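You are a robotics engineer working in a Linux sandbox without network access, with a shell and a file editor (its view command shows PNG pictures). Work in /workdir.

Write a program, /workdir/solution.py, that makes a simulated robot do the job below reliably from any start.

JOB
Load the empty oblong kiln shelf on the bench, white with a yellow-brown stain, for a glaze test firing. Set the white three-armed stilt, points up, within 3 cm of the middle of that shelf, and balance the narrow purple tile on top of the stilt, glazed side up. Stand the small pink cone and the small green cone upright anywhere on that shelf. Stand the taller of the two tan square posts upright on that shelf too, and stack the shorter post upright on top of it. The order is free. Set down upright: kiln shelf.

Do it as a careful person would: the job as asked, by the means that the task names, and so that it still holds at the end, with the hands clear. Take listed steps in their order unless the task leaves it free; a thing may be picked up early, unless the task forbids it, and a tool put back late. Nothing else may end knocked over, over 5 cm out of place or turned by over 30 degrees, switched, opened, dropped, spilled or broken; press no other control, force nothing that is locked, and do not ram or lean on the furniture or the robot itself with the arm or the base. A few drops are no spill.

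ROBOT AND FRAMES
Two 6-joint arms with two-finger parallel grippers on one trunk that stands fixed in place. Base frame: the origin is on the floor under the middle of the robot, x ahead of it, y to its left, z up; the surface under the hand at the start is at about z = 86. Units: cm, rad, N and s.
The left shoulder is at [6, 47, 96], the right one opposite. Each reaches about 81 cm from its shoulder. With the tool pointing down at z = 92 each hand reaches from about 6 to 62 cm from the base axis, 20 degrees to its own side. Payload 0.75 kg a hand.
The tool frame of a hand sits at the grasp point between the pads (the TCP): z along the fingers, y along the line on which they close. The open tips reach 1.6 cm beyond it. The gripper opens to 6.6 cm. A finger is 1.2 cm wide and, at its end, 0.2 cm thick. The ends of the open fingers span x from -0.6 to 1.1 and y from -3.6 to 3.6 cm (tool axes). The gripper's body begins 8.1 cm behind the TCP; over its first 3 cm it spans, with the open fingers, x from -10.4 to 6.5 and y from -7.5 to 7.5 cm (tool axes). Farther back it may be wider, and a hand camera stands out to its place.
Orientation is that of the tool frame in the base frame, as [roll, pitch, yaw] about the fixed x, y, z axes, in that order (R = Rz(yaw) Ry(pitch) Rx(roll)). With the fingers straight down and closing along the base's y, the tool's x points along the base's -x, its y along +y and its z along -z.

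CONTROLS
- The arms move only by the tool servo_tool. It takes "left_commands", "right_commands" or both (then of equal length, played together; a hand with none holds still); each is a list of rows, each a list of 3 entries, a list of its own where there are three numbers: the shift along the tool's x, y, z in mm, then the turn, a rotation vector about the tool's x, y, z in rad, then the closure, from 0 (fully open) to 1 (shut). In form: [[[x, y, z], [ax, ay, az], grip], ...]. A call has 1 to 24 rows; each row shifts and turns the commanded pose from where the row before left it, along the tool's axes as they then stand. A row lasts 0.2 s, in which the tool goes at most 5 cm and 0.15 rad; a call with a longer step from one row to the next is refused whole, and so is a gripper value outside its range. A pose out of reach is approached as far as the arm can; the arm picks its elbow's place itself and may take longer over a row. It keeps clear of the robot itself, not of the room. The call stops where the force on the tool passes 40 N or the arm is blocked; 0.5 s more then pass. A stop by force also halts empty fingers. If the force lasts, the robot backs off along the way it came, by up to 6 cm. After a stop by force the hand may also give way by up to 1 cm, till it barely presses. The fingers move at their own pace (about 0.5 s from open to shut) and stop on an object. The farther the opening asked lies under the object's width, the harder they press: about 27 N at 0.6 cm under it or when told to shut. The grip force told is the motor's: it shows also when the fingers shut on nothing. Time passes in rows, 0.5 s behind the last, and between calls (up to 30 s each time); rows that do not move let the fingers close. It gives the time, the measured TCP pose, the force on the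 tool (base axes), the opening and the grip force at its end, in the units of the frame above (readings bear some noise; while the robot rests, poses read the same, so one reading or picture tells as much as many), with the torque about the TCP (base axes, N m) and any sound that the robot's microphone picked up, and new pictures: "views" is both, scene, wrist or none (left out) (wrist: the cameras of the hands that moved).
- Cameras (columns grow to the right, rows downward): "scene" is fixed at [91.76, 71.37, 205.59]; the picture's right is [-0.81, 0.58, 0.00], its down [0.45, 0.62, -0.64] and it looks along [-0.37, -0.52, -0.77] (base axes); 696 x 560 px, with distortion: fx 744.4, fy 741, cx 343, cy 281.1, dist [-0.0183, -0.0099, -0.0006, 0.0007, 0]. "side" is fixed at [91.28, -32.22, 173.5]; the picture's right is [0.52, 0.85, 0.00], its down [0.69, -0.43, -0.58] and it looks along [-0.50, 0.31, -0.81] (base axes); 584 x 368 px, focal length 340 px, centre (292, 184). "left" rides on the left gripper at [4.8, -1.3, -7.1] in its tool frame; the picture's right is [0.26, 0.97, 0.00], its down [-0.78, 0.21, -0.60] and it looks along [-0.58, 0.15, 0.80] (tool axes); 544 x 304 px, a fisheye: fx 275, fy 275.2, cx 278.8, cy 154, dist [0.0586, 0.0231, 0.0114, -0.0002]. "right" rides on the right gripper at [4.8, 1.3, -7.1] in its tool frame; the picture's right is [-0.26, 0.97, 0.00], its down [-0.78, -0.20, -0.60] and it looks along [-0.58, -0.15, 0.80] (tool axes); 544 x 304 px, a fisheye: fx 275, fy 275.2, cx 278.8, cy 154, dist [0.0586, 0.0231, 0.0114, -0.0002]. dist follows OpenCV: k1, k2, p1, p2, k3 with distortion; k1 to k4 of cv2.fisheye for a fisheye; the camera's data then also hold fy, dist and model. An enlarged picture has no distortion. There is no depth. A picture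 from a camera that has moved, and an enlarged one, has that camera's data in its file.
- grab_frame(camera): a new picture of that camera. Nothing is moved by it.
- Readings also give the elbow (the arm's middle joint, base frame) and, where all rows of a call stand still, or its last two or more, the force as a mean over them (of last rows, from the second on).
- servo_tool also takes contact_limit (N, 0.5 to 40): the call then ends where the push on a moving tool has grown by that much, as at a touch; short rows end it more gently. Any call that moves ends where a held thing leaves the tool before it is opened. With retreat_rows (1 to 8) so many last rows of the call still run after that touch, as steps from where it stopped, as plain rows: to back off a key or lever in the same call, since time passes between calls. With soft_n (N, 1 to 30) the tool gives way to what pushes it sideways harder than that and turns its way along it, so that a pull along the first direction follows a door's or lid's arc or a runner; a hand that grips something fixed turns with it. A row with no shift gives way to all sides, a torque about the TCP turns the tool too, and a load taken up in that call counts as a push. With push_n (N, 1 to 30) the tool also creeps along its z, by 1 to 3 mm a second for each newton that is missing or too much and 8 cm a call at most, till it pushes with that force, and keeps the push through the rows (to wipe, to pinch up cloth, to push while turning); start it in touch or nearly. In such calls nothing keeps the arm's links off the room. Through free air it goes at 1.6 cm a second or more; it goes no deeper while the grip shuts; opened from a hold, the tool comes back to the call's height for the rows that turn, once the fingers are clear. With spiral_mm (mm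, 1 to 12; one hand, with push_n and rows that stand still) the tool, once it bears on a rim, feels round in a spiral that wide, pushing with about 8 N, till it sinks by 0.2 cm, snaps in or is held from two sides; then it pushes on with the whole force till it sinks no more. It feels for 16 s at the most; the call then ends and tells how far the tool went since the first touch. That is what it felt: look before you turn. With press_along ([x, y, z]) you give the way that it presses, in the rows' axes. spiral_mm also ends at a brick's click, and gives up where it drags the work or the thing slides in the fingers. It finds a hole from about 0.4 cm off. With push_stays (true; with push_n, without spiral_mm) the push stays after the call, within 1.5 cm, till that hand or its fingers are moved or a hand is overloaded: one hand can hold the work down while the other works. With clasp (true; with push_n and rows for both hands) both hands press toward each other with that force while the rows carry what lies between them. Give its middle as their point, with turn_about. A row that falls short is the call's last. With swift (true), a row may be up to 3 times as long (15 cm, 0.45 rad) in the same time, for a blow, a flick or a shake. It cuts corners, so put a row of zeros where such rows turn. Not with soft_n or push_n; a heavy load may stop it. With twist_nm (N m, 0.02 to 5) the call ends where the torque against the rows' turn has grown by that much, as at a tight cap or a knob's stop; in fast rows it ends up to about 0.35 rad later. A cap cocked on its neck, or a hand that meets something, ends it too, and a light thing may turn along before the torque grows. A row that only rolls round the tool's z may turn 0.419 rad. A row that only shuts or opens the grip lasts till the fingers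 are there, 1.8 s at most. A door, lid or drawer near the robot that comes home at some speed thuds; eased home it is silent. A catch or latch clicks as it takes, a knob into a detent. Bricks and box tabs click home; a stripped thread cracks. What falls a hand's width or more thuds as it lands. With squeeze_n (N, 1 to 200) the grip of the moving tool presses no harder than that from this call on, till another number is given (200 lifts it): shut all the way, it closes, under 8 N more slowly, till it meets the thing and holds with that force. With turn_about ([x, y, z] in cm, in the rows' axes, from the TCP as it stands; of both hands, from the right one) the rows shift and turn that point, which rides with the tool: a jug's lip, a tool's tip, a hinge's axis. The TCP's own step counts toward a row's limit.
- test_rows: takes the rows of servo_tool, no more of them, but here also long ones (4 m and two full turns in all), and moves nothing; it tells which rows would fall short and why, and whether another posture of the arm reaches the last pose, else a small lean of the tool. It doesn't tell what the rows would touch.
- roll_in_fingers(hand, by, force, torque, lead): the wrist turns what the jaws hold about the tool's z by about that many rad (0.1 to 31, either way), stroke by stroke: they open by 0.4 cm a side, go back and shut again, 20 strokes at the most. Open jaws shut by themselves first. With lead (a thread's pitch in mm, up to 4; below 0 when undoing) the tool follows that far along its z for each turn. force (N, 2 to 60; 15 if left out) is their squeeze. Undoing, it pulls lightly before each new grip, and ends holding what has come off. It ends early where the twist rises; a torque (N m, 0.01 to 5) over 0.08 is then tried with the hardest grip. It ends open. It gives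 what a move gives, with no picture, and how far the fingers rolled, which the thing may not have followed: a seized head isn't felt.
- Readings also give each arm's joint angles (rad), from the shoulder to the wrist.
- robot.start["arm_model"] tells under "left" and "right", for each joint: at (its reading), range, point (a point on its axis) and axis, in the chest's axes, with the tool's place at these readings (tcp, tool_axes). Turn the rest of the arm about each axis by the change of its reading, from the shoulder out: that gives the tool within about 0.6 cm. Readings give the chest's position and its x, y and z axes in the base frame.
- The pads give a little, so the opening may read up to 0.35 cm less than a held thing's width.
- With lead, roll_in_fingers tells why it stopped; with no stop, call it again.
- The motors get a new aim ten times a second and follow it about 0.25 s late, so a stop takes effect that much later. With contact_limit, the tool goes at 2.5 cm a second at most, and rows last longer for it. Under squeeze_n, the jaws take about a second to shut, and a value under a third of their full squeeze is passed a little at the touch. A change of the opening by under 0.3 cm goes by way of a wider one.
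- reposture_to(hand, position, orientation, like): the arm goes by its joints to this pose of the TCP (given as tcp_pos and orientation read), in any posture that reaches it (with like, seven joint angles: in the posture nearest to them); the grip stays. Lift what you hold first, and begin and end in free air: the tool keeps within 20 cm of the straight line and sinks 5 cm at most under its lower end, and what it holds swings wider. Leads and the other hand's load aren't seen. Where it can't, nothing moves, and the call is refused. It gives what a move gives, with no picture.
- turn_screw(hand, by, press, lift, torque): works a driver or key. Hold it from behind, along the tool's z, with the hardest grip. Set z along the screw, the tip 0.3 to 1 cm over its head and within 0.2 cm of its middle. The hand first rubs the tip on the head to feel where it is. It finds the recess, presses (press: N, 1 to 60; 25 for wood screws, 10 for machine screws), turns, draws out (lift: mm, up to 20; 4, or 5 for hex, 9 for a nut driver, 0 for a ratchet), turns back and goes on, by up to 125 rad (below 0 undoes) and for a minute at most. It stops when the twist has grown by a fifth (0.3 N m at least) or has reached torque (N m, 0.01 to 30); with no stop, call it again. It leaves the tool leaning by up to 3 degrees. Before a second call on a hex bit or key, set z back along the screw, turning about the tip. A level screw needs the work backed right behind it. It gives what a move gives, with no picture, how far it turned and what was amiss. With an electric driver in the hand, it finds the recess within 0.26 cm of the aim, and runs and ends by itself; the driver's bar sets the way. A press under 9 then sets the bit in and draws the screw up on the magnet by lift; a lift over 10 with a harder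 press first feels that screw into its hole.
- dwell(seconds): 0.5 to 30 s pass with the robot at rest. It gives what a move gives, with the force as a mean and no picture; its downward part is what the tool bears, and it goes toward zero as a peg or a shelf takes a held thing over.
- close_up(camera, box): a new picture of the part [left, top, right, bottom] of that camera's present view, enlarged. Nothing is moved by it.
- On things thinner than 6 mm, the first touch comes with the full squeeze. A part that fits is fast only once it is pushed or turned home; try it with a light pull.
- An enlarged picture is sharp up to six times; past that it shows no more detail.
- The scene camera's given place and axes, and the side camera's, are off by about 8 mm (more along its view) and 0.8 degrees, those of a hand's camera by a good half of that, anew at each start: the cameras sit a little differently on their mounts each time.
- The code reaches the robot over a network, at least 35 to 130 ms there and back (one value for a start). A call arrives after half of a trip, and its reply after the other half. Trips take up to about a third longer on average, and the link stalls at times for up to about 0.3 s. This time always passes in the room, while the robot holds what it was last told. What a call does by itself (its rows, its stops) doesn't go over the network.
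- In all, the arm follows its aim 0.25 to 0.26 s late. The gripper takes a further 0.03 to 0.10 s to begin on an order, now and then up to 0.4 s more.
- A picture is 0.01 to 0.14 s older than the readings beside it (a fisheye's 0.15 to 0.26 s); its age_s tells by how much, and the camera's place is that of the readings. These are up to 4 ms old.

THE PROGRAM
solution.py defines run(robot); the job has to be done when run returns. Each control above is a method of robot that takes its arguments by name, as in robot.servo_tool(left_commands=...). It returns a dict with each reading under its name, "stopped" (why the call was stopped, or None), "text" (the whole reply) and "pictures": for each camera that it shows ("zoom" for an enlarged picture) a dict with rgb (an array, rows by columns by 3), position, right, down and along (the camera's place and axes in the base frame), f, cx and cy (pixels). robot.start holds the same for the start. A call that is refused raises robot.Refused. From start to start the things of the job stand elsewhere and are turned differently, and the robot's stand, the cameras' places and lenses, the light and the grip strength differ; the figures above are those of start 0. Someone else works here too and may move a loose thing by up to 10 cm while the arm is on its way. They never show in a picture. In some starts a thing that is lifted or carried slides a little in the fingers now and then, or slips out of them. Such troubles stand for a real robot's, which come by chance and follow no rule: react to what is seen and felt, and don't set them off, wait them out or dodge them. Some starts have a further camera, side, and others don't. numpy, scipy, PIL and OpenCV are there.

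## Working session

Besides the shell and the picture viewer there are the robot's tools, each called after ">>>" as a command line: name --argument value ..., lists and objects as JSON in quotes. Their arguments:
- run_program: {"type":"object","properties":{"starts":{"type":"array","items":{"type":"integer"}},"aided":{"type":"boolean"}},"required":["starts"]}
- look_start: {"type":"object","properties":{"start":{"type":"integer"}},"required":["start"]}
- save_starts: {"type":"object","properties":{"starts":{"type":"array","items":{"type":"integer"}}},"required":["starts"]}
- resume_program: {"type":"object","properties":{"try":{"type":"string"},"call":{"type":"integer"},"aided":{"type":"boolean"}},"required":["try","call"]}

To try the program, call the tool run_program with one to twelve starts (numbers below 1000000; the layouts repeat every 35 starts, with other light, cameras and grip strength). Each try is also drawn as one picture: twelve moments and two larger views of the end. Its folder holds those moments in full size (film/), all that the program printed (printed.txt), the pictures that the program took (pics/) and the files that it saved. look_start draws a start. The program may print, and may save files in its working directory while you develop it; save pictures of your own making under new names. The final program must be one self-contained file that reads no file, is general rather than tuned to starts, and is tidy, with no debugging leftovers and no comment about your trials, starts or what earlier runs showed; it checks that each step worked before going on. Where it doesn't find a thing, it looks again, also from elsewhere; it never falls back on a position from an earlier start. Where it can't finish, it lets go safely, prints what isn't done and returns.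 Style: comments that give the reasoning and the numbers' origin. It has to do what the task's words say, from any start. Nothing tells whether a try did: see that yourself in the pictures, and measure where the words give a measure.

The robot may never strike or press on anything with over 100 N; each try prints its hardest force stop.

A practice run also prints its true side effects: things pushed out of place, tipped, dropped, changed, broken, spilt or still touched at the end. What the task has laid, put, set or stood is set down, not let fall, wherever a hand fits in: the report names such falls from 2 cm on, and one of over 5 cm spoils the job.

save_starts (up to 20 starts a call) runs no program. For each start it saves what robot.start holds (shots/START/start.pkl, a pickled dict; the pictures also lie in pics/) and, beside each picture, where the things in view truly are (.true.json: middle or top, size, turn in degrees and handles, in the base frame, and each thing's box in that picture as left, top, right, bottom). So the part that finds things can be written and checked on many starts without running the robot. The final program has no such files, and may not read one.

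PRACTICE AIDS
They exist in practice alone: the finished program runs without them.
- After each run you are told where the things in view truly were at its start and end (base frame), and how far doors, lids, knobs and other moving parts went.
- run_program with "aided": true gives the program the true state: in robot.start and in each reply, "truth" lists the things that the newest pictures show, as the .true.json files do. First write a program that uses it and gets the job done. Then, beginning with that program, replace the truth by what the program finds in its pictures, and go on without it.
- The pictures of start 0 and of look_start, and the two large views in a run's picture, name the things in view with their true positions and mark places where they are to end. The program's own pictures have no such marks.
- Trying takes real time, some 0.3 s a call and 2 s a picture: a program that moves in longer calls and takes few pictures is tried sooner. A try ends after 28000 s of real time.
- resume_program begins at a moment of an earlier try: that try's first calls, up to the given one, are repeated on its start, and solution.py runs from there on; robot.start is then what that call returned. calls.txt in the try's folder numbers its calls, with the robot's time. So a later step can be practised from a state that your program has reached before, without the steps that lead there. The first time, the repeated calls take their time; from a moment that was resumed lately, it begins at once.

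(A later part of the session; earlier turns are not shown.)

```bash
cd /workdir && ls -la . dev && wc -l dev/p*.py && cat dev/build.sh
```

```text
.:
total 40
drwxr-xr-x  7 agent agent 4096 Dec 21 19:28 .
drwxr-xr-x 22 root  root  4096 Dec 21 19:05 ..
drwxr-xr-x  2 agent agent 4096 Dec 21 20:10 dev
drwxr-xr-x  2 agent agent 4096 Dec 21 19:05 pics
drwxr-xr-x 14 agent agent 4096 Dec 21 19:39 runs
drwxr-xr-x 37 agent agent 4096 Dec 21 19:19 shots
-rw-r--r--  1 agent agent 4654 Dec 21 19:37 solution.py
drwxr-xr-x  3 agent agent 4096 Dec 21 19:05 start0

dev:
total 269708
drwxr-xr-x 2 agent agent     4096 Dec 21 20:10 .
drwxr-xr-x 7 agent agent     4096 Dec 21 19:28 ..
-rw-r--r-- 1 agent agent      607 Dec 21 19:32 an1.py
-rw-r--r-- 1 agent agent     1141 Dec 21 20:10 an10.py
-rw-r--r-- 1 agent agent     2211 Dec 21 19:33 an2.py
-rw-r--r-- 1 agent agent      466 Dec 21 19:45 an3.py
-rw-r--r-- 1 agent agent      523 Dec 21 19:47 an4.py
-rw-r--r-- 1 agent agent     1262 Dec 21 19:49 an5.py
-rw-r--r-- 1 agent agent      766 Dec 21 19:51 an6.py
-rw-r--r-- 1 agent agent      627 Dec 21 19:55 an7.py
-rw-r--r-- 1 agent agent     1423 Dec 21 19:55 an8.py
-rw-r--r-- 1 agent agent     1651 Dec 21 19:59 an9.py
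-rwxr-xr-x 1 agent agent       91 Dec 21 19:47 build.sh
-rw-r--r-- 1 agent agent     1430 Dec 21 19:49 devu.py
-rw-r--r-- 1 agent agent     2242 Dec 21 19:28 exp1.py
-rw-r--r-- 1 agent agent     2771 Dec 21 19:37 exp2.py
-rw-r--r-- 1 agent agent     1883 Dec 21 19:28 kin.py
-rw-r--r-- 1 agent agent    32120 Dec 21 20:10 lib.py
-rw-r--r-- 1 agent agent    57089 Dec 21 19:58 loc11.pkl
-rw-r--r-- 1 agent agent    31702 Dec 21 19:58 loc20.pkl
-rw-r--r-- 1 agent agent    57034 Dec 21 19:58 loc21.pkl
-rw-r--r-- 1 agent agent    51417 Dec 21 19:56 loc29.pkl
-rw-r--r-- 1 agent agent    57224 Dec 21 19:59 loc31.pkl
-rw-r--r-- 1 agent agent    31850 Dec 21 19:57 loc7.pkl
-rw-r--r-- 1 agent agent  3299795 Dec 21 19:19 m0.png
-rw-r--r-- 1 agent agent  3460249 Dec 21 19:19 m12.png
-rw-r--r-- 1 agent agent  3212425 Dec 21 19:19 m18.png
-rw-r--r-- 1 agent agent  3397913 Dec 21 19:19 m24.png
-rw-r--r-- 1 agent agent  2752029 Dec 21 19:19 m30.png
-rw-r--r-- 1 agent agent  3364825 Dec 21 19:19 m6.png
-rw-r--r-- 1 agent agent      476 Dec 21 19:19 mont.py
-rw-r--r-- 1 agent agent        0 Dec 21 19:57 o1.txt
-rw-r--r-- 1 agent agent        0 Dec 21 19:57 o2.txt
-rw-r--r-- 1 agent agent     2259 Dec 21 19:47 p0_base.py
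-rw-r--r-- 1 agent agent     5477 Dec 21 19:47 p1_view.py
-rw-r--r-- 1 agent agent     8999 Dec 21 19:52 p2_shapes.py
-rw-r--r-- 1 agent agent     3753 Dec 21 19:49 p3_shelf.py
-rw-r--r-- 1 agent agent     8107 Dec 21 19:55 p4_map.py
-rw-r--r-- 1 agent agent     3525 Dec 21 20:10 p5_chain.py
-rw-r--r-- 1 agent agent 42730816 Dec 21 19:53 st11.pkl
-rw-r--r-- 1 agent agent 42683418 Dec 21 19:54 st20.pkl
-rw-r--r-- 1 agent agent 42567575 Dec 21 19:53 st21.pkl
-rw-r--r-- 1 agent agent 42614908 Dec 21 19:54 st29.pkl
-rw-r--r-- 1 agent agent 42614908 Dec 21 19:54 st31.pkl
-rw-r--r-- 1 agent agent 42567575 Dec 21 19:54 st7.pkl
-rw-r--r-- 1 agent agent      845 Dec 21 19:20 tab.py
-rw-r--r-- 1 agent agent     3084 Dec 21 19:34 truthcam.py
-rw-r--r-- 1 agent agent   436858 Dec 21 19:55 v.png
-rw-r--r-- 1 agent agent     1274 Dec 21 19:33 vis0.py
   79 dev/p0_base.py
  108 dev/p1_view.py
  175 dev/p2_shapes.py
   75 dev/p3_shelf.py
  149 dev/p4_map.py
   69 dev/p5_chain.py
  655 total
#!/bin/sh
cd /workdir; cat dev/p[0-9]_*.py > dev/lib.py; cat dev/lib.py "$@" > solution.py
```

```bash
cd /workdir && cat dev/p0_base.py dev/p1_view.py dev/p2_shapes.py
```

```text
import itertools

import cv2
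import numpy as np
from scipy.spatial import ConvexHull
from scipy.spatial.transform import Rotation

BENCH_Z = 86.0
UP = np.array([0.0, 0.0, 1.0])
DEG = np.pi / 180


# ---------------------------------------------------------------------------
# Poses are 4 x 4 matrices, lengths are in cm
# ---------------------------------------------------------------------------

def rot(vector):
    return cv2.Rodrigues(np.asarray(vector, float))[0]


def rotvec(matrix):
    return Rotation.from_matrix(matrix[:3, :3]).as_rotvec()


def pose(turn, place):
    result = np.eye(4)
    result[:3, :3], result[:3, 3] = turn, place
    return result


def flat_pose(x, y, z, yaw):
    return pose(rot([0, 0, yaw]), [x, y, z])


def inverse(frame):
    return pose(frame[:3, :3].T, -frame[:3, :3].T @ frame[:3, 3])


def apply(frame, points):
    return np.asarray(points, float) @ frame[:3, :3].T + frame[:3, 3]


def shifted(frame, shift):
    return pose(frame[:3, :3], frame[:3, 3] + shift)


def nudged(frame, step):
    """The frame shifted by step[:3] and turned about its own origin by step[3:], in base axes."""
    return pose(rot(step[3:6]) @ frame[:3, :3], frame[:3, 3] + step[:3])


def difference(frame, origin):
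    """The step for which nudged(origin, step) is the frame."""
    return np.r_[frame[:3, 3] - origin[:3, 3], rotvec(frame[:3, :3] @ origin[:3, :3].T)]


def yaw_of(frame):
    return np.arctan2(frame[1, 0], frame[0, 0])


def wrap(angle, period=2 * np.pi):
    return (angle + period / 2) % period - period / 2


def robust_fit(residuals, start, spread, scale, rounds=6):
    """Gauss-Newton with Cauchy weights and a prior of that spread round zero.

    Gives the parameters and their covariance; `scale` is the residuals' noise.
    """
    x, spread = np.array(start, float), np.asarray(spread, float)
    for _ in range(rounds):
        r = residuals(x)
        slopes = np.array([(residuals(x + 1e-4 * e) - r) / 1e-4 for e in np.eye(len(x))]).T
        weight = 1 / (1 + (r / (1.5 * scale)) ** 2) / scale ** 2
        normal = slopes.T @ (slopes * weight[:, None]) + np.diag(spread ** -2)
        x -= np.linalg.solve(normal, slopes.T @ (weight * r) + x / spread ** 2)
    return x, np.linalg.inv(normal)


# ---------------------------------------------------------------------------
# Pictures
# ---------------------------------------------------------------------------

def sample(image, pixels):
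    """Interpolated values at an (a, b, 2) array of pixels; zero outside the image."""
    pixels = np.clip(pixels, -10, 1e4).astype(np.float32)
    return cv2.remap(image, pixels[..., 0], pixels[..., 1], cv2.INTER_LINEAR)


def blur(image, sigma):
    return cv2.GaussianBlur(image, (0, 0), sigma)


def grow(mask, pixels):
    size = 2 * abs(int(pixels)) + 1
    work = cv2.dilate if pixels > 0 else cv2.erode
    return work(mask.astype(np.uint8), np.ones((size, size), np.uint8)) > 0


class View:
    """A picture with its lens and with the pose that we believe its camera had."""

    def __init__(self, picture):
        self.rgb = picture["rgb"].astype(np.float32)
        axes = np.array([picture["right"], picture["down"], picture["along"]], float).T
        self.frame = pose(Rotation.from_matrix(axes).as_matrix(), picture["position"])
        self.focal = np.array([picture["f"], picture.get("fy", picture["f"])], float)
        # The given centre counts from the first pixel's corner, arrays from its middle.
        self.centre = np.array([picture["cx"], picture["cy"]], float) - 0.5
        self.lens, self.dist = picture.get("model"), picture.get("dist")
        self.size = np.array(self.rgb.shape[1::-1])
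        self.usable = np.ones(self.rgb.shape[:2], bool)

    def project(self, points, frame=None):
        frame = self.frame if frame is None else frame
        local = (np.asarray(points, float) - frame[:3, 3]) @ frame[:3, :3]
        xy = local[..., :2] / np.maximum(local[..., 2:], 1e-2)
        if self.lens is not None:
            k = self.dist
            if self.lens == "fisheye":
                r = np.linalg.norm(xy, axis=-1, keepdims=True) + 1e-9
                t = np.arctan(r)
                xy = xy / r * t * (1 + k[0] * t ** 2 + k[1] * t ** 4 + k[2] * t ** 6 + k[3] * t ** 8)
            else:
                # Far outside the picture the polynomial would fold back into it.
                r2 = np.minimum((xy ** 2).sum(-1, keepdims=True), 1.5)
                x, y = xy[..., :1], xy[..., 1:]
                xy = xy * (1 + k[0] * r2 + k[1] * r2 ** 2 + k[4] * r2 ** 3) + np.concatenate(
                    [2 * k[2] * x * y + k[3] * (r2 + 2 * x * x),
                     k[2] * (r2 + 2 * y * y) + 2 * k[3] * x * y], -1)
        return xy * self.focal + self.centre

    def rays(self, pixels):
        """Base-frame directions through pixels of a picture without distortion."""
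        xy = (np.asarray(pixels, float) - self.centre) / self.focal
        return np.concatenate([xy, np.ones_like(xy[..., :1])], -1) @ self.frame[:3, :3].T

    def at_height(self, pixels, z):
        rays = self.rays(pixels)
        return self.frame[:3, 3] + rays * (z - self.frame[2, 3]) / np.minimum(rays[..., 2:], -1e-3)

    def shows(self, pixels, mask=None):
        """Which pixels lie in the picture and in the mask (by default, its usable part)."""
        pixels = np.round(np.clip(pixels, -1, 1e4)).astype(int)
        inside = ((pixels >= 0) & (pixels < self.size)).all(-1)
        pixels = pixels * inside[..., None]
        return inside & (self.usable if mask is None else mask)[pixels[..., 1], pixels[..., 0]]

    def pixels_per_cm(self, point):
        return self.focal[0] / max((point - self.frame[:3, 3]) @ self.frame[:3, 2], 1.0)


def stitch(whole, tiles):
    """One large picture from close-ups of a fixed camera.

    Each close-up has an exposure of its own, so its broad shading is taken from the whole picture.
    """
    focal = np.mean([tile.focal[0] for tile in tiles])
    low = np.min([-tile.centre / tile.focal for tile in tiles], 0)
    high = np.max([(tile.size - 1 - tile.centre) / tile.focal for tile in tiles], 0)
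    size = np.ceil((high - low) * focal).astype(int)
    total, weights = np.zeros((size[1], size[0], 3), np.float32), np.zeros(size[::-1], np.float32)
    for tile in tiles:
        grid = np.stack(np.meshgrid(np.arange(tile.size[0]), np.arange(tile.size[1])), -1)
        pixels = whole.project(whole.frame[:3, 3] + tile.rays(grid))
        coarse, seen = sample(whole.rgb, pixels), grow(whole.shows(pixels), -4)
        matched = np.empty_like(tile.rgb)
        levels = np.linspace(1, 99, 25)
        for c in range(3):
            have = np.r_[0, np.percentile(blur(tile.rgb[..., c], 1.5)[seen], levels), 256]
            want = np.r_[0, np.percentile(coarse[..., c][seen], levels), 256]
            curve = np.polyfit(have[:-1], want[:-1], 2)
            matched[..., c] = np.polyval(curve, np.minimum(tile.rgb[..., c], have[-2] + 30))
        zoom = focal / tile.focal
        warp = np.c_[np.diag(zoom), -low * focal - tile.centre * zoom]
        # Weights that fade toward a tile's border hide the seams.
        weight = (np.minimum(grid, tile.size - 1 - grid).min(-1).clip(0, 20)).astype(np.float32)
        total += cv2.warpAffine(matched * weight[..., None], warp, tuple(size))
        weights += cv2.warpAffine(weight, warp, tuple(size))
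    axes = whole.frame[:3, :3].T
    view = View(dict(rgb=(total / np.maximum(weights, 1e-3)[..., None]).clip(0, 255),
                     right=axes[0], down=axes[1], along=axes[2], position=whole.frame[:3, 3],
                     f=focal, cx=0.5 - low[0] * focal, cy=0.5 - low[1] * focal))
    view.usable = weights > 0.5
    return view


# ---------------------------------------------------------------------------
# The things' shapes, measured in close-ups. Origin: middle of the foot, z up.
# ---------------------------------------------------------------------------

def box(x0, x1, y0, y1, z0, z1):
    return np.array(list(itertools.product((x0, x1), (y0, y1), (z0, z1))), float)


def ring(radius, z, corners=8, x=0.0):
    angles = np.arange(corners) * 2 * np.pi / corners
    return np.c_[x + radius * np.cos(angles), radius * np.sin(angles), np.full(corners, z)]


class Shape:
    """Convex parts, and points along their edges and along marks on their faces."""

    def __init__(self, parts, marks=(), spacing=0.25, symmetry=1, outline=True):
        self.parts, self.symmetry = [np.array(part, float) for part in parts], symmetry
        self.corners = np.vstack(self.parts)
        self.height = self.corners[:, 2].max()
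        self.middle = np.array([0, 0, self.height / 2])
        self.radius = np.linalg.norm(self.corners - self.middle, axis=1).max()
        self.planes, edges = [], []
        for index, part in enumerate(self.parts):
            hull = ConvexHull(part)
            self.planes.append(np.unique(hull.equations.round(4), axis=0))
            for face, others in enumerate(hull.neighbors if outline else []):
                for k, other in enumerate(others):
                    normals = hull.equations[[face, other], :3]
                    if other > face and normals[0] @ normals[1] < 0.9999:
                        edges.append((*part[np.delete(hull.simplices[face], k)], *normals, index))
        for loop, normal in marks:
            edges += [(a, b, normal, normal, 0) for a, b in zip(loop, np.roll(loop, -1, 0))]
        rows = []
        for a, b, first, second, index in edges:
            length = np.linalg.norm(b - a)
            count = int(round(length / spacing))
            rows += [np.r_[a + (b - a) * (i + 0.5) / count, (b - a) / length, first, second, index]
                     for i in range(count)]
        rows = np.array(rows)
        self.points, self.tangents, self.first, self.second = np.split(rows[:, :12], 4, 1)
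        self.owner = rows[:, 12].astype(int)
        # A blunt edge shows only where it is part of the outline.
        creases = (self.first * self.second).sum(1)
        self.blunt = (creases > 0.65) & (creases < 0.99995)

    def hides(self, eye, points, owner=None):
        """Which points a part other than their own covers, all in the shape's frame."""
        hidden = np.zeros(len(points), bool)
        for index, planes in enumerate(self.planes):
            near = points @ planes[:, :3].T + planes[:, 3] - 0.01
            slope = (eye - points) @ planes[:, :3].T
            cut = -near / np.where(np.abs(slope) < 1e-9, 1e-9, slope)
            enter = np.where(slope < 0, cut, 0).max(1).clip(0)
            leave = np.where(slope >= 0, cut, 1).min(1).clip(None, 1)
            hidden |= (enter < leave) & (True if owner is None else owner != index)
        return hidden

    def visible(self, eye):
        first = ((eye - self.points) * self.first).sum(1) > 0
        second = ((eye - self.points) * self.second).sum(1) > 0
        seen = np.where(self.blunt, first ^ second, first | second)
        if len(self.parts) > 1:
            seen[seen] = ~self.hides(eye, self.points[seen], self.owner[seen])
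        return seen


def post_shape(width, height, bore):
    # The flanks bulge: the corners stand in by 8 % of the half width.
    half = width / 2
    section = [(half * 0.92 * x, half * 0.92 * y) for x in (-1, 1) for y in (-1, 1)]
    section += [(half, 0), (-half, 0), (0, half), (0, -half)]
    return Shape([[(x, y, z) for x, y in section for z in (0, height)]],
                 [(ring(bore, height, 16), UP), (ring(bore, 0, 16), -UP)], 0.35, 4)


ARM_TOP, PIN_RADIUS, ARM_LENGTH, ARM_WIDTH = 1.1, 2.8, 3.4, 1.2
STILT_PARTS = [box(0, ARM_LENGTH - 0.04, -0.57, 0.57, 0, ARM_TOP - 0.03),
               np.vstack([ring(0.4, ARM_TOP, x=PIN_RADIUS), ring(0.08, 2.38, x=PIN_RADIUS)])]
CONE_SHAPE = Shape([box(-1.67, 1.67, -1.27, 1.27, 0, 0.68),
                    [(0.6, 0, 0.7), (-0.7, 0.83, 0.7), (-0.7, -0.83, 0.7),
                     (0.73, 0, 6.2), (0.44, 0.18, 6.2), (0.44, -0.18, 6.2)]])
SHAPES = {
    "stilt": Shape([part @ rot([0, 0, k * 120 * DEG]).T for k in range(3) for part in STILT_PARTS],
                   symmetry=3),
    "tile": Shape([box(-7.6, 7.6, -0.94, 0.94, 0, 0.98)], spacing=0.3, symmetry=2),
    "pink cone": CONE_SHAPE,
    "green cone": CONE_SHAPE,
    "tall post": post_shape(4.2, 10.2, 1.0),
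    "short post": post_shape(3.8, 5.1, 0.9),
}

# The shelf is 50 x 25 x 2.2. Its white coat ends short of the tan rim, and that border is the
# sharpest line on it.
SHELF_HALF, SHELF_HEIGHT = np.array([25.0, 12.5]), 2.2
COAT_HALF = np.array([24.17, 12.08])
SHELF_Z = BENCH_Z + SHELF_HEIGHT
SHAPES["shelf"] = Shape(
    [box(-SHELF_HALF[0], SHELF_HALF[0], -SHELF_HALF[1], SHELF_HALF[1], 0, SHELF_HEIGHT)],
    [(np.array([[*(COAT_HALF * signs), SHELF_HEIGHT] for signs in ((1, 1), (-1, 1), (-1, -1), (1, -1))]), UP)],
    spacing=0.6, symmetry=2, outline=False)


def silhouette(view, shape, frame, mask=None):
    """The pixels that the shape covers in that pose, drawn into the mask if one is given."""
    mask = np.zeros(view.usable.shape, np.uint8) if mask is None else mask
    for part in shape.parts:
        points = apply(frame, part)
        depth = (points - view.frame[:3, 3]) @ view.frame[:3, 2]
        if (depth < 1).all():
            continue
        # Corners behind the camera give way to the points where their edges leave its view.
        front, back = points[depth >= 1], points[depth < 1]
        share = (depth[depth >= 1, None] - 1) / (depth[depth >= 1, None] - depth[None, depth < 1])
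        cuts = front[:, None] + share[..., None] * (back[None] - front[:, None])
        pixels = view.project(np.vstack([front, cuts.reshape(-1, 3)])).clip(-3e4, 3e4)
        cv2.fillConvexPoly(mask, cv2.convexHull((pixels * 8).astype(np.int32)), 1, shift=3)
    return mask


def edge_matches(view, shape, frame, reach, others=(), whiteness=False):
    """Looks across the shape's visible edges, `reach` pixels each way, for the sharpest step.

    Gives the edge points (shape's frame), their normals and matches in the picture, and the steps'
    heights. With `whiteness`, only a fall from white on the way outward counts.
    """
    eye = view.frame[:3, 3]
    seen = shape.visible(apply(inverse(frame), eye))
    local, tangents = shape.points[seen], shape.tangents[seen]
    points = apply(frame, local)
    pixels = view.project(points)
    along = view.project(points + 0.05 * tangents @ frame[:3, :3].T) - pixels
    along /= np.linalg.norm(along, axis=1, keepdims=True) + 1e-9
    normals = along[:, ::-1] * [-1, 1]
    keep = (points - eye) @ view.frame[:3, 2] > 2
    for side in (-1, 0, 1):
        keep &= view.shows(pixels + side * (reach + 2) * normals)
    for other_shape, other_frame in others:
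        back = inverse(other_frame)
        keep &= ~other_shape.hides(apply(back, eye), apply(back, points))
    local, pixels, along, normals = local[keep], pixels[keep], along[keep], normals[keep]
    if not len(local):
        return local, normals, pixels, np.zeros(0)
    steps = np.arange(-int(reach) - 2, int(reach) + 3)
    line = pixels[:, None] + steps[None, :, None] * normals[:, None]
    profile = sum(sample(view.rgb, line + t * along[:, None]) for t in (-1.5, 0, 1.5)) / 3
    if whiteness:
        # The rim has about half the coat's blue; what is darker still must not count again.
        blue = (profile[..., 2] / (profile[..., 2].max(1, keepdims=True) + 10)).clip(0.5)
        strength = (blue[:, :-2] - blue[:, 2:]).clip(0)
    else:
        # A change of hue marks an outline more surely than one of brightness, as shadows have too.
        change = np.log((profile[:, 2:] + 25) / (profile[:, :-2] + 25))
        mean = change.mean(-1, keepdims=True)
        strength = np.sqrt(mean[..., 0] ** 2 + 3 * ((change - mean) ** 2).sum(-1))
    nearness = np.exp(-0.5 * (steps[2:-2] / (0.8 * reach)) ** 2)
    peaks = (strength[:, 1:-1] >= strength[:, 2:]) & (strength[:, 1:-1] >= strength[:, :-2])
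    best = (np.sqrt(strength[:, 1:-1]) * peaks * nearness).argmax(1) + 1
    rows = np.arange(len(best))
    before, peak, after = (strength[rows, best + k] for k in (-1, 0, 1))
    offset = steps[best + 1] + (0.5 * (after - before) / (2 * peak - before - after + 1e-6)).clip(-0.5, 0.5)
    return local, normals, pixels + offset[:, None] * normals, peak * peaks[rows, best - 1]


def edge_misses(view, matches, frame, camera=None):
    """How far, in pixels, the edges in that pose lie from their matches."""
    local, normals, matched, _ = matches
    return ((view.project(apply(frame, local), camera) - matched) * normals).sum(1)


def strong(matches, least=0.05):
    keep = matches[3] > least
    return tuple(part[keep] for part in matches)
```

```bash
cd /workdir && cat dev/p3_shelf.py dev/p4_map.py dev/p5_chain.py
```

```text
# ---------------------------------------------------------------------------
# Finding the shelf
# ---------------------------------------------------------------------------

def plane_grid(x0, x1, y0, y1, z, step):
    """Points of a level plane; rows run along y and columns along x."""
    x, y = np.meshgrid(np.arange(x0, x1, step), np.arange(y0, y1, step))
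    return np.stack([x, y, np.full_like(x, z)], -1)


def tones(rgb):
    """Brightness, redness and yellowness as log ratios, which light and exposure only shift."""
    red, green, blue = np.moveaxis(np.log(rgb + 8), -1, 0)
    return np.stack([(red + green + blue) / 3, red - green, green - blue], -1)


def wood_tone(view):
    """The bench's tone in this picture: the median over the strip in front of the shelves."""
    pixels = view.project(plane_grid(26, 50, -60, 60, BENCH_Z, 0.7))
    values = tones(sample(view.rgb, pixels)[view.shows(pixels)])
    return np.median(values[values[:, 0] > np.percentile(values[:, 0], 75) - 0.7], 0)


def find_shelf(view):
    """The pose of the oblong white patch that is as large as the shelf's coat, or None."""
    step = 0.5
    grid = plane_grid(25, 105, -75, 75, SHELF_Z, step)
    pixels = view.project(grid)
    tone = tones(sample(view.rgb, pixels)) - wood_tone(view)
    # Against the wood, the coat is brighter by about 0.37, less red by 0.13, less yellow by 0.16.
    known = view.shows(pixels) & (tone[..., 0] > -0.8)
    white = known & (tone[..., 0] > 0.08) & (tone[..., 1] < -0.05) & (tone[..., 2] < -0.06)
    votes = np.where(white, 1, np.where(known, -0.5, 0)).astype(np.float32)
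    span = np.arange(-29, 29.1, step)
    offsets = np.stack(np.meshgrid(span, span), -1)
    best = (-np.inf,)
    for yaw in np.arange(0, 180, 3) * DEG:
        outside = (np.abs(offsets @ rot([0, 0, yaw])[:2, :2]) - COAT_HALF).max(-1)
        # White inside and none in a band round it, which rules out the larger cream shelf.
        stencil = np.where(outside < 0, 1, np.where(outside < 2.5, -1.5, 0)).astype(np.float32)
        score = cv2.filter2D(votes, -1, stencil, borderType=cv2.BORDER_CONSTANT)
        at = np.unravel_index(score.argmax(), score.shape)
        best = max(best, (score[at] / (stencil > 0).sum(), *grid[at][:2], yaw))
    return flat_pose(best[1], best[2], BENCH_Z, best[3]) if best[0] > 0.45 else None


def fit_shelf(view, frame, others=(), level=False):
    """Fits the coat's border. Gives the shelf's pose and the share of the border that fits.

    With `level`, the camera's height and tilt are set too: the oblong's known size fixes them far
    better than the 0.8 cm and 0.8 degrees to which they are given.
    """
    shape, given, scale = SHAPES["shelf"], view.frame, view.pixels_per_cm(frame[:3, 3])
    spread = [5, 5, 0.2] + ([1.2, 0.02, 0.02] if level else [1e-5] * 3)

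    def poses(x):
        # The camera turns about the shelf, so that levelling leaves the shelf where it is.
        pivot = pose(np.eye(3), frame[:3, 3])
        return (nudged(frame, np.array([x[0], x[1], 0, 0, 0, x[2]])),
                nudged(pivot, np.array([0, 0, x[3], x[4], x[5], 0])) @ inverse(pivot) @ given)

    x = np.zeros(6)
    for reach in (2.0, 1.0, 0.4, 0.25):
        matches = edge_matches(view, shape, poses(x)[0], max(reach * scale, 3), others, whiteness=True)
        found = strong(matches, 0.04)
        if len(found[0]) < 20:
            view.frame = given
            return frame, 0.0
        x, _ = robust_fit(lambda p: edge_misses(view, found, *poses(p)), x, spread,
                          max(0.15 * reach * scale, 0.4))
        view.frame = poses(x)[1]
    close = np.abs(edge_misses(view, found, poses(x)[0])) < max(0.15 * scale, 1.0)
    return poses(x)[0], close.sum() / len(matches[0])


# ---------------------------------------------------------------------------
# Where a hand's camera truly is: its picture is matched with a map of the bench's scratches and
# the shelf's stains, drawn from the scene camera
# ---------------------------------------------------------------------------

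MAP_STEP = 0.1      # cm a cell: about the width of a scratch


def relief(view, points, usable):
    """The fine markings at the points of a plane, evened in contrast, and where they are known."""
    pixels = view.project(points)
    known = view.shows(pixels, usable) & ((points - view.frame[:3, 3]) @ view.frame[:3, 2] > 2)
    # Scratches and stains stand out most in blue.
    level = np.log(0.3 * view.rgb[..., 1] + 0.7 * view.rgb[..., 2] + 15)
    cell = np.linalg.norm(np.gradient(pixels, axis=0), axis=-1)
    values = np.where(cell > 1.7, sample(blur(level, 1.0), pixels), sample(level, pixels))
    weight = known.astype(np.float32)

    def mean(image, sigma):
        return blur(image * weight, sigma) / (blur(weight, sigma) + 1e-4)

    fine = mean(values, 0.8) - mean(values, 4.0)
    return fine / np.sqrt(mean(fine ** 2, 8.0) + 0.006 ** 2) * weight, known


class PlaneMap:
    """The markings of one level surface, in that surface's own frame."""

    def __init__(self, view, frame, extent, z, usable):
        self.points = plane_grid(*extent, z, MAP_STEP).astype(np.float32)
        self.marks, self.known = relief(view, apply(frame, self.points), usable)

    def matches(self, view, frame, usable, reach, half=16):
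        """Patches that the view and the map share, sought within `reach` cm.

        Gives their places in the base frame, their pixels, and for each two weighted directions in
        the plane: a patch with one straight scratch tells nothing along it.
        """
        eye = apply(inverse(frame), view.frame[:3, 3])
        height = eye[2] - self.points[0, 0, 2]
        # Beyond three and a half times the camera's height the plane is seen too flat.
        limit = min(3.5 * height, 42)
        rough = self.points[::10, ::10]
        near = view.shows(view.project(apply(frame, rough)), usable) & self.known[::10, ::10]
        near &= np.linalg.norm(rough - eye, axis=-1) < limit
        if near.sum() < 8:
            return []
        rows, columns = np.nonzero(near)
        top, left = max(10 * rows.min() - 10, 0), max(10 * columns.min() - 10, 0)
        points = self.points[top:10 * rows.max() + 10, left:10 * columns.max() + 10]
        marks, known = relief(view, apply(frame, points), usable)
        known &= np.linalg.norm(points - eye, axis=-1) < limit
        share = cv2.blur(known.astype(np.float32), (2 * half + 1,) * 2, borderType=cv2.BORDER_CONSTANT)
        margin = int(reach / MAP_STEP) + 1
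        padded = np.pad(self.marks, margin)
        stride = int(np.clip(np.sqrt(known.sum() / 220), 0.6 * half, 2 * half))
        found = []
        for row in range(half, marks.shape[0] - half, stride):
            for column in range(half, marks.shape[1] - half, stride):
                if share[row, column] < 0.8:
                    continue
                patch = marks[row - half:row + half + 1, column - half:column + half + 1]
                r, c, size = top + row - half, left + column - half, 2 * (half + margin) + 1
                window = padded[r:r + size, c:c + size]
                if patch.std() < 0.5 or window.std() < 0.3:
                    continue
                score = cv2.matchTemplate(window, patch, cv2.TM_CCOEFF_NORMED)
                _, peak, _, (x, y) = cv2.minMaxLoc(score)
                if peak < 0.45 or not (0 < x < 2 * margin and 0 < y < 2 * margin):
                    continue
                s = score[y - 1:y + 2, x - 1:x + 2]
                cross = (s[0, 2] + s[2, 0] - s[0, 0] - s[2, 2]) / 4
                bend = np.array([[2 * peak - s[1, 0] - s[1, 2], cross], [cross, 2 * peak - s[0, 1] - s[2, 1]]])
                fine = np.linalg.solve(bend + 0.01 * np.eye(2), [s[1, 2] - s[1, 0], s[2, 1] - s[0, 1]]) / 2
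                sharpness, axes = np.linalg.eigh(bend)
                place = points[row, column] + np.r_[np.array([x, y]) - margin + fine.clip(-1, 1), 0] * MAP_STEP
                found.append((apply(frame, place), view.project(apply(frame, points[row, column])),
                              np.sqrt((sharpness / 0.15).clip(0.02, 1))[:, None] * axes.T @ frame[:2, :2].T))
        return found


def bare_wood(view):
    """Pixels whose surroundings have the wood's tone; other things' tops lie off its plane."""
    small = cv2.resize(view.rgb, None, fx=0.25, fy=0.25, interpolation=cv2.INTER_AREA)
    tone = tones(cv2.medianBlur(small, 5)) - wood_tone(view)
    tint = tone[..., 1] - 0.6 * tone[..., 2]
    wood = (tone[..., 0] > -0.7) & (tone[..., 0] < 0.3) & (tint > -0.06) & (tint < 0.12)
    return cv2.resize(grow(wood, -1).astype(np.uint8), tuple(view.size), interpolation=cv2.INTER_NEAREST) > 0


def patch_misses(view, found, camera):
    """How far, in cm on their plane, the patches' pixels point beside their places."""
    places, pixels, weights = found
    rays = np.c_[(pixels - view.centre) / view.focal, np.ones(len(pixels))] @ camera[:3, :3].T
    hits = camera[:3, 3] + rays * (places[:, 2:] - camera[2, 3]) / np.minimum(rays[:, 2:], -0.02)
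    return np.einsum("nij,nj->ni", weights, (hits - places)[:, :2])


def consensus(view, found, spread):
    """The camera step that most patches agree on, by trying the steps that random triples ask for."""
    base = patch_misses(view, found, view.frame)
    slopes = np.stack([(patch_misses(view, found, nudged(view.frame, 1e-3 * e)) - base) / 1e-3
                       for e in np.eye(6)], -1)
    picks = np.random.default_rng(0).integers(len(base), size=(600, 3))
    a, b = slopes[picks].reshape(-1, 6, 6) / 0.1, base[picks].reshape(-1, 6, 1) / 0.1
    steps = -np.linalg.solve(a.transpose(0, 2, 1) @ a + np.diag(spread ** -2.0), a.transpose(0, 2, 1) @ b)[..., 0]
    misses = np.linalg.norm(base + np.einsum("nij,kj->kni", slopes, steps), axis=-1)
    best = (np.exp(-(misses / 0.25) ** 2).sum(1) - 0.3 * ((steps / spread) ** 2).sum(1)).argmax()
    return steps[best], misses[best] < 0.35


def locate_camera(view, surfaces, shelf, others, spread):
    """Moves the view's frame to where the maps and the shelf's border put it.

    `surfaces` lists (map, frame, usable pixels). Gives the covariance of the result, or None with
    the frame unchanged if too few patches agree.
    """
    given, spread = view.frame, np.asarray(spread, float)
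    height = max(given[2, 3] - BENCH_Z, 8)
    first = min(2 * (spread[0] + 1.5 * height * spread[3]), 5.0)
    for reach in ([first] if first > 1 else []) + [1.0, 0.4]:
        found = [match for plane, frame, usable in surfaces
                 for match in plane.matches(view, frame, usable(view), reach)]
        if len(found) < 6:
            view.frame = given
            return None
        found = tuple(np.array(part) for part in zip(*found))
        if reach > 0.5:
            step, agree = consensus(view, found, spread if reach > 1 else spread / 2)
            view.frame = nudged(view.frame, step)
            found = tuple(part[agree] for part in found)
        border = strong(edge_matches(view, SHAPES["shelf"], shelf, {1.0: 10, 0.4: 4}.get(reach, 0), others,
                                     whiteness=True), 0.12) if reach <= 1 else None

        def residuals(x):
            camera = nudged(given, x)
            misses = patch_misses(view, found, camera).ravel() / 0.04
            return misses if border is None else np.r_[misses, edge_misses(view, border, shelf, camera) / 0.8]

        x, covariance = robust_fit(residuals, difference(view.frame, given), spread, 1.0 if reach < 0.5 else 2.5)
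        view.frame = nudged(given, x)
    close = np.linalg.norm(patch_misses(view, found, view.frame), axis=1) < 0.1
    view.stat = (close.sum(), len(close), len(border[0]), np.median(np.abs(residuals(x))))
    if close.sum() < 8 or close.mean() < 0.5:
        view.frame = given
        return None
    return covariance


# ---------------------------------------------------------------------------
# An arm's geometry. Joint order: waist, shoulder, elbow, forearm roll, wrist pitch, tool roll.
# ---------------------------------------------------------------------------

JOINTS = [0, 1, 3, 4, 5, 6]     # the readings list a seventh joint, which is fixed
TOOL_IN_LINK = np.array([[0.0, 0, 1], [0, 1, 0], [-1, 0, 0]])


def turns(axis, angles):
    """Rotation matrices about one coordinate axis for an array of angles."""
    angles = np.asarray(angles, float)
    i, j = (axis + 1) % 3, (axis + 2) % 3
    result = np.zeros(angles.shape + (3, 3))
    result[..., axis, axis] = 1
    result[..., i, i] = result[..., j, j] = np.cos(angles)
    result[..., j, i], result[..., i, j] = np.sin(angles), -np.sin(angles)
    return result


def tool_turn(heading, lean):
    """Fingers down, tipped by `lean` toward the heading; the camera is on the side behind."""
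    return turns(2, heading) @ turns(1, np.pi / 2 - np.asarray(lean)) @ TOOL_IN_LINK


def poses(turn, place):
    """Like pose, for arrays."""
    result = np.zeros(np.broadcast_shapes(turn.shape[:-2], np.shape(place)[:-1]) + (4, 4))
    result[..., :3, :3], result[..., :3, 3], result[..., 3, 3] = turn, place, 1
    return result


class Chain:
    """Closed-form kinematics of the arm as its motors see it; works on arrays of postures."""

    def __init__(self, model, chest):
        at, points = np.array(model["at"])[JOINTS], np.array(model["point"])[JOINTS]
        self.limits = np.array(model["range"])[JOINTS]
        self.mirror = np.sign(model["axis"][0][2])
        self.shoulder = points[1] + [0, 0, chest[2]]
        links = np.array([points[2] - points[1], points[4] - points[2], model["tcp"] - points[4]])
        self.lengths = np.linalg.norm(links, axis=1)
        flat = links @ turns(2, self.mirror * at[0])
        self.zero = np.arctan2(-flat[:2, 2], flat[:2, 0]) - [at[1], at[1] + at[2]]

    def forward(self, q):
        """The tool's pose, the elbow and the wrist."""
        q = np.moveaxis(np.asarray(q, float), -1, 0)
        waist = turns(2, self.mirror * q[0])
        upper, fore = waist @ turns(1, self.zero[0] + q[1]), waist @ turns(1, self.zero[1] + q[1] + q[2])
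        hand = fore @ turns(0, self.mirror * q[3]) @ turns(1, q[4]) @ turns(0, self.mirror * q[5])
        elbow = self.shoulder + self.lengths[0] * upper[..., 0]
        wrist = elbow + self.lengths[1] * fore[..., 0]
        return poses(hand @ TOOL_IN_LINK, wrist + self.lengths[2] * hand[..., 0]), elbow, wrist

    def backward(self, tool):
        """The posture with the elbow up and the wrist bent down; out of reach, the arm is straight."""
        hand = tool[..., :3, :3] @ TOOL_IN_LINK.T
        x, y, z = np.moveaxis(tool[..., :3, 3] - self.lengths[2] * hand[..., 0] - self.shoulder, -1, 0)
        a, b = self.lengths[:2]
        azimuth = np.arctan2(y, x)
        bend = np.arccos(np.clip((x * x + y * y + z * z - a * a - b * b) / (2 * a * b), -1, 1))
        upper = np.arctan2(-z, np.hypot(x, y)) - np.arctan2(b * np.sin(bend), a + b * np.cos(bend))
        m = np.swapaxes(turns(2, azimuth) @ turns(1, upper + bend), -1, -2) @ hand
        return np.stack([self.mirror * azimuth, upper - self.zero[0], bend + self.zero[0] - self.zero[1],
                         self.mirror * np.arctan2(m[..., 1, 0], -m[..., 2, 0]),
                         np.arccos(m[..., 0, 0].clip(-1, 1)),
                         self.mirror * np.arctan2(m[..., 0, 1], m[..., 0, 2])], -1)
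```

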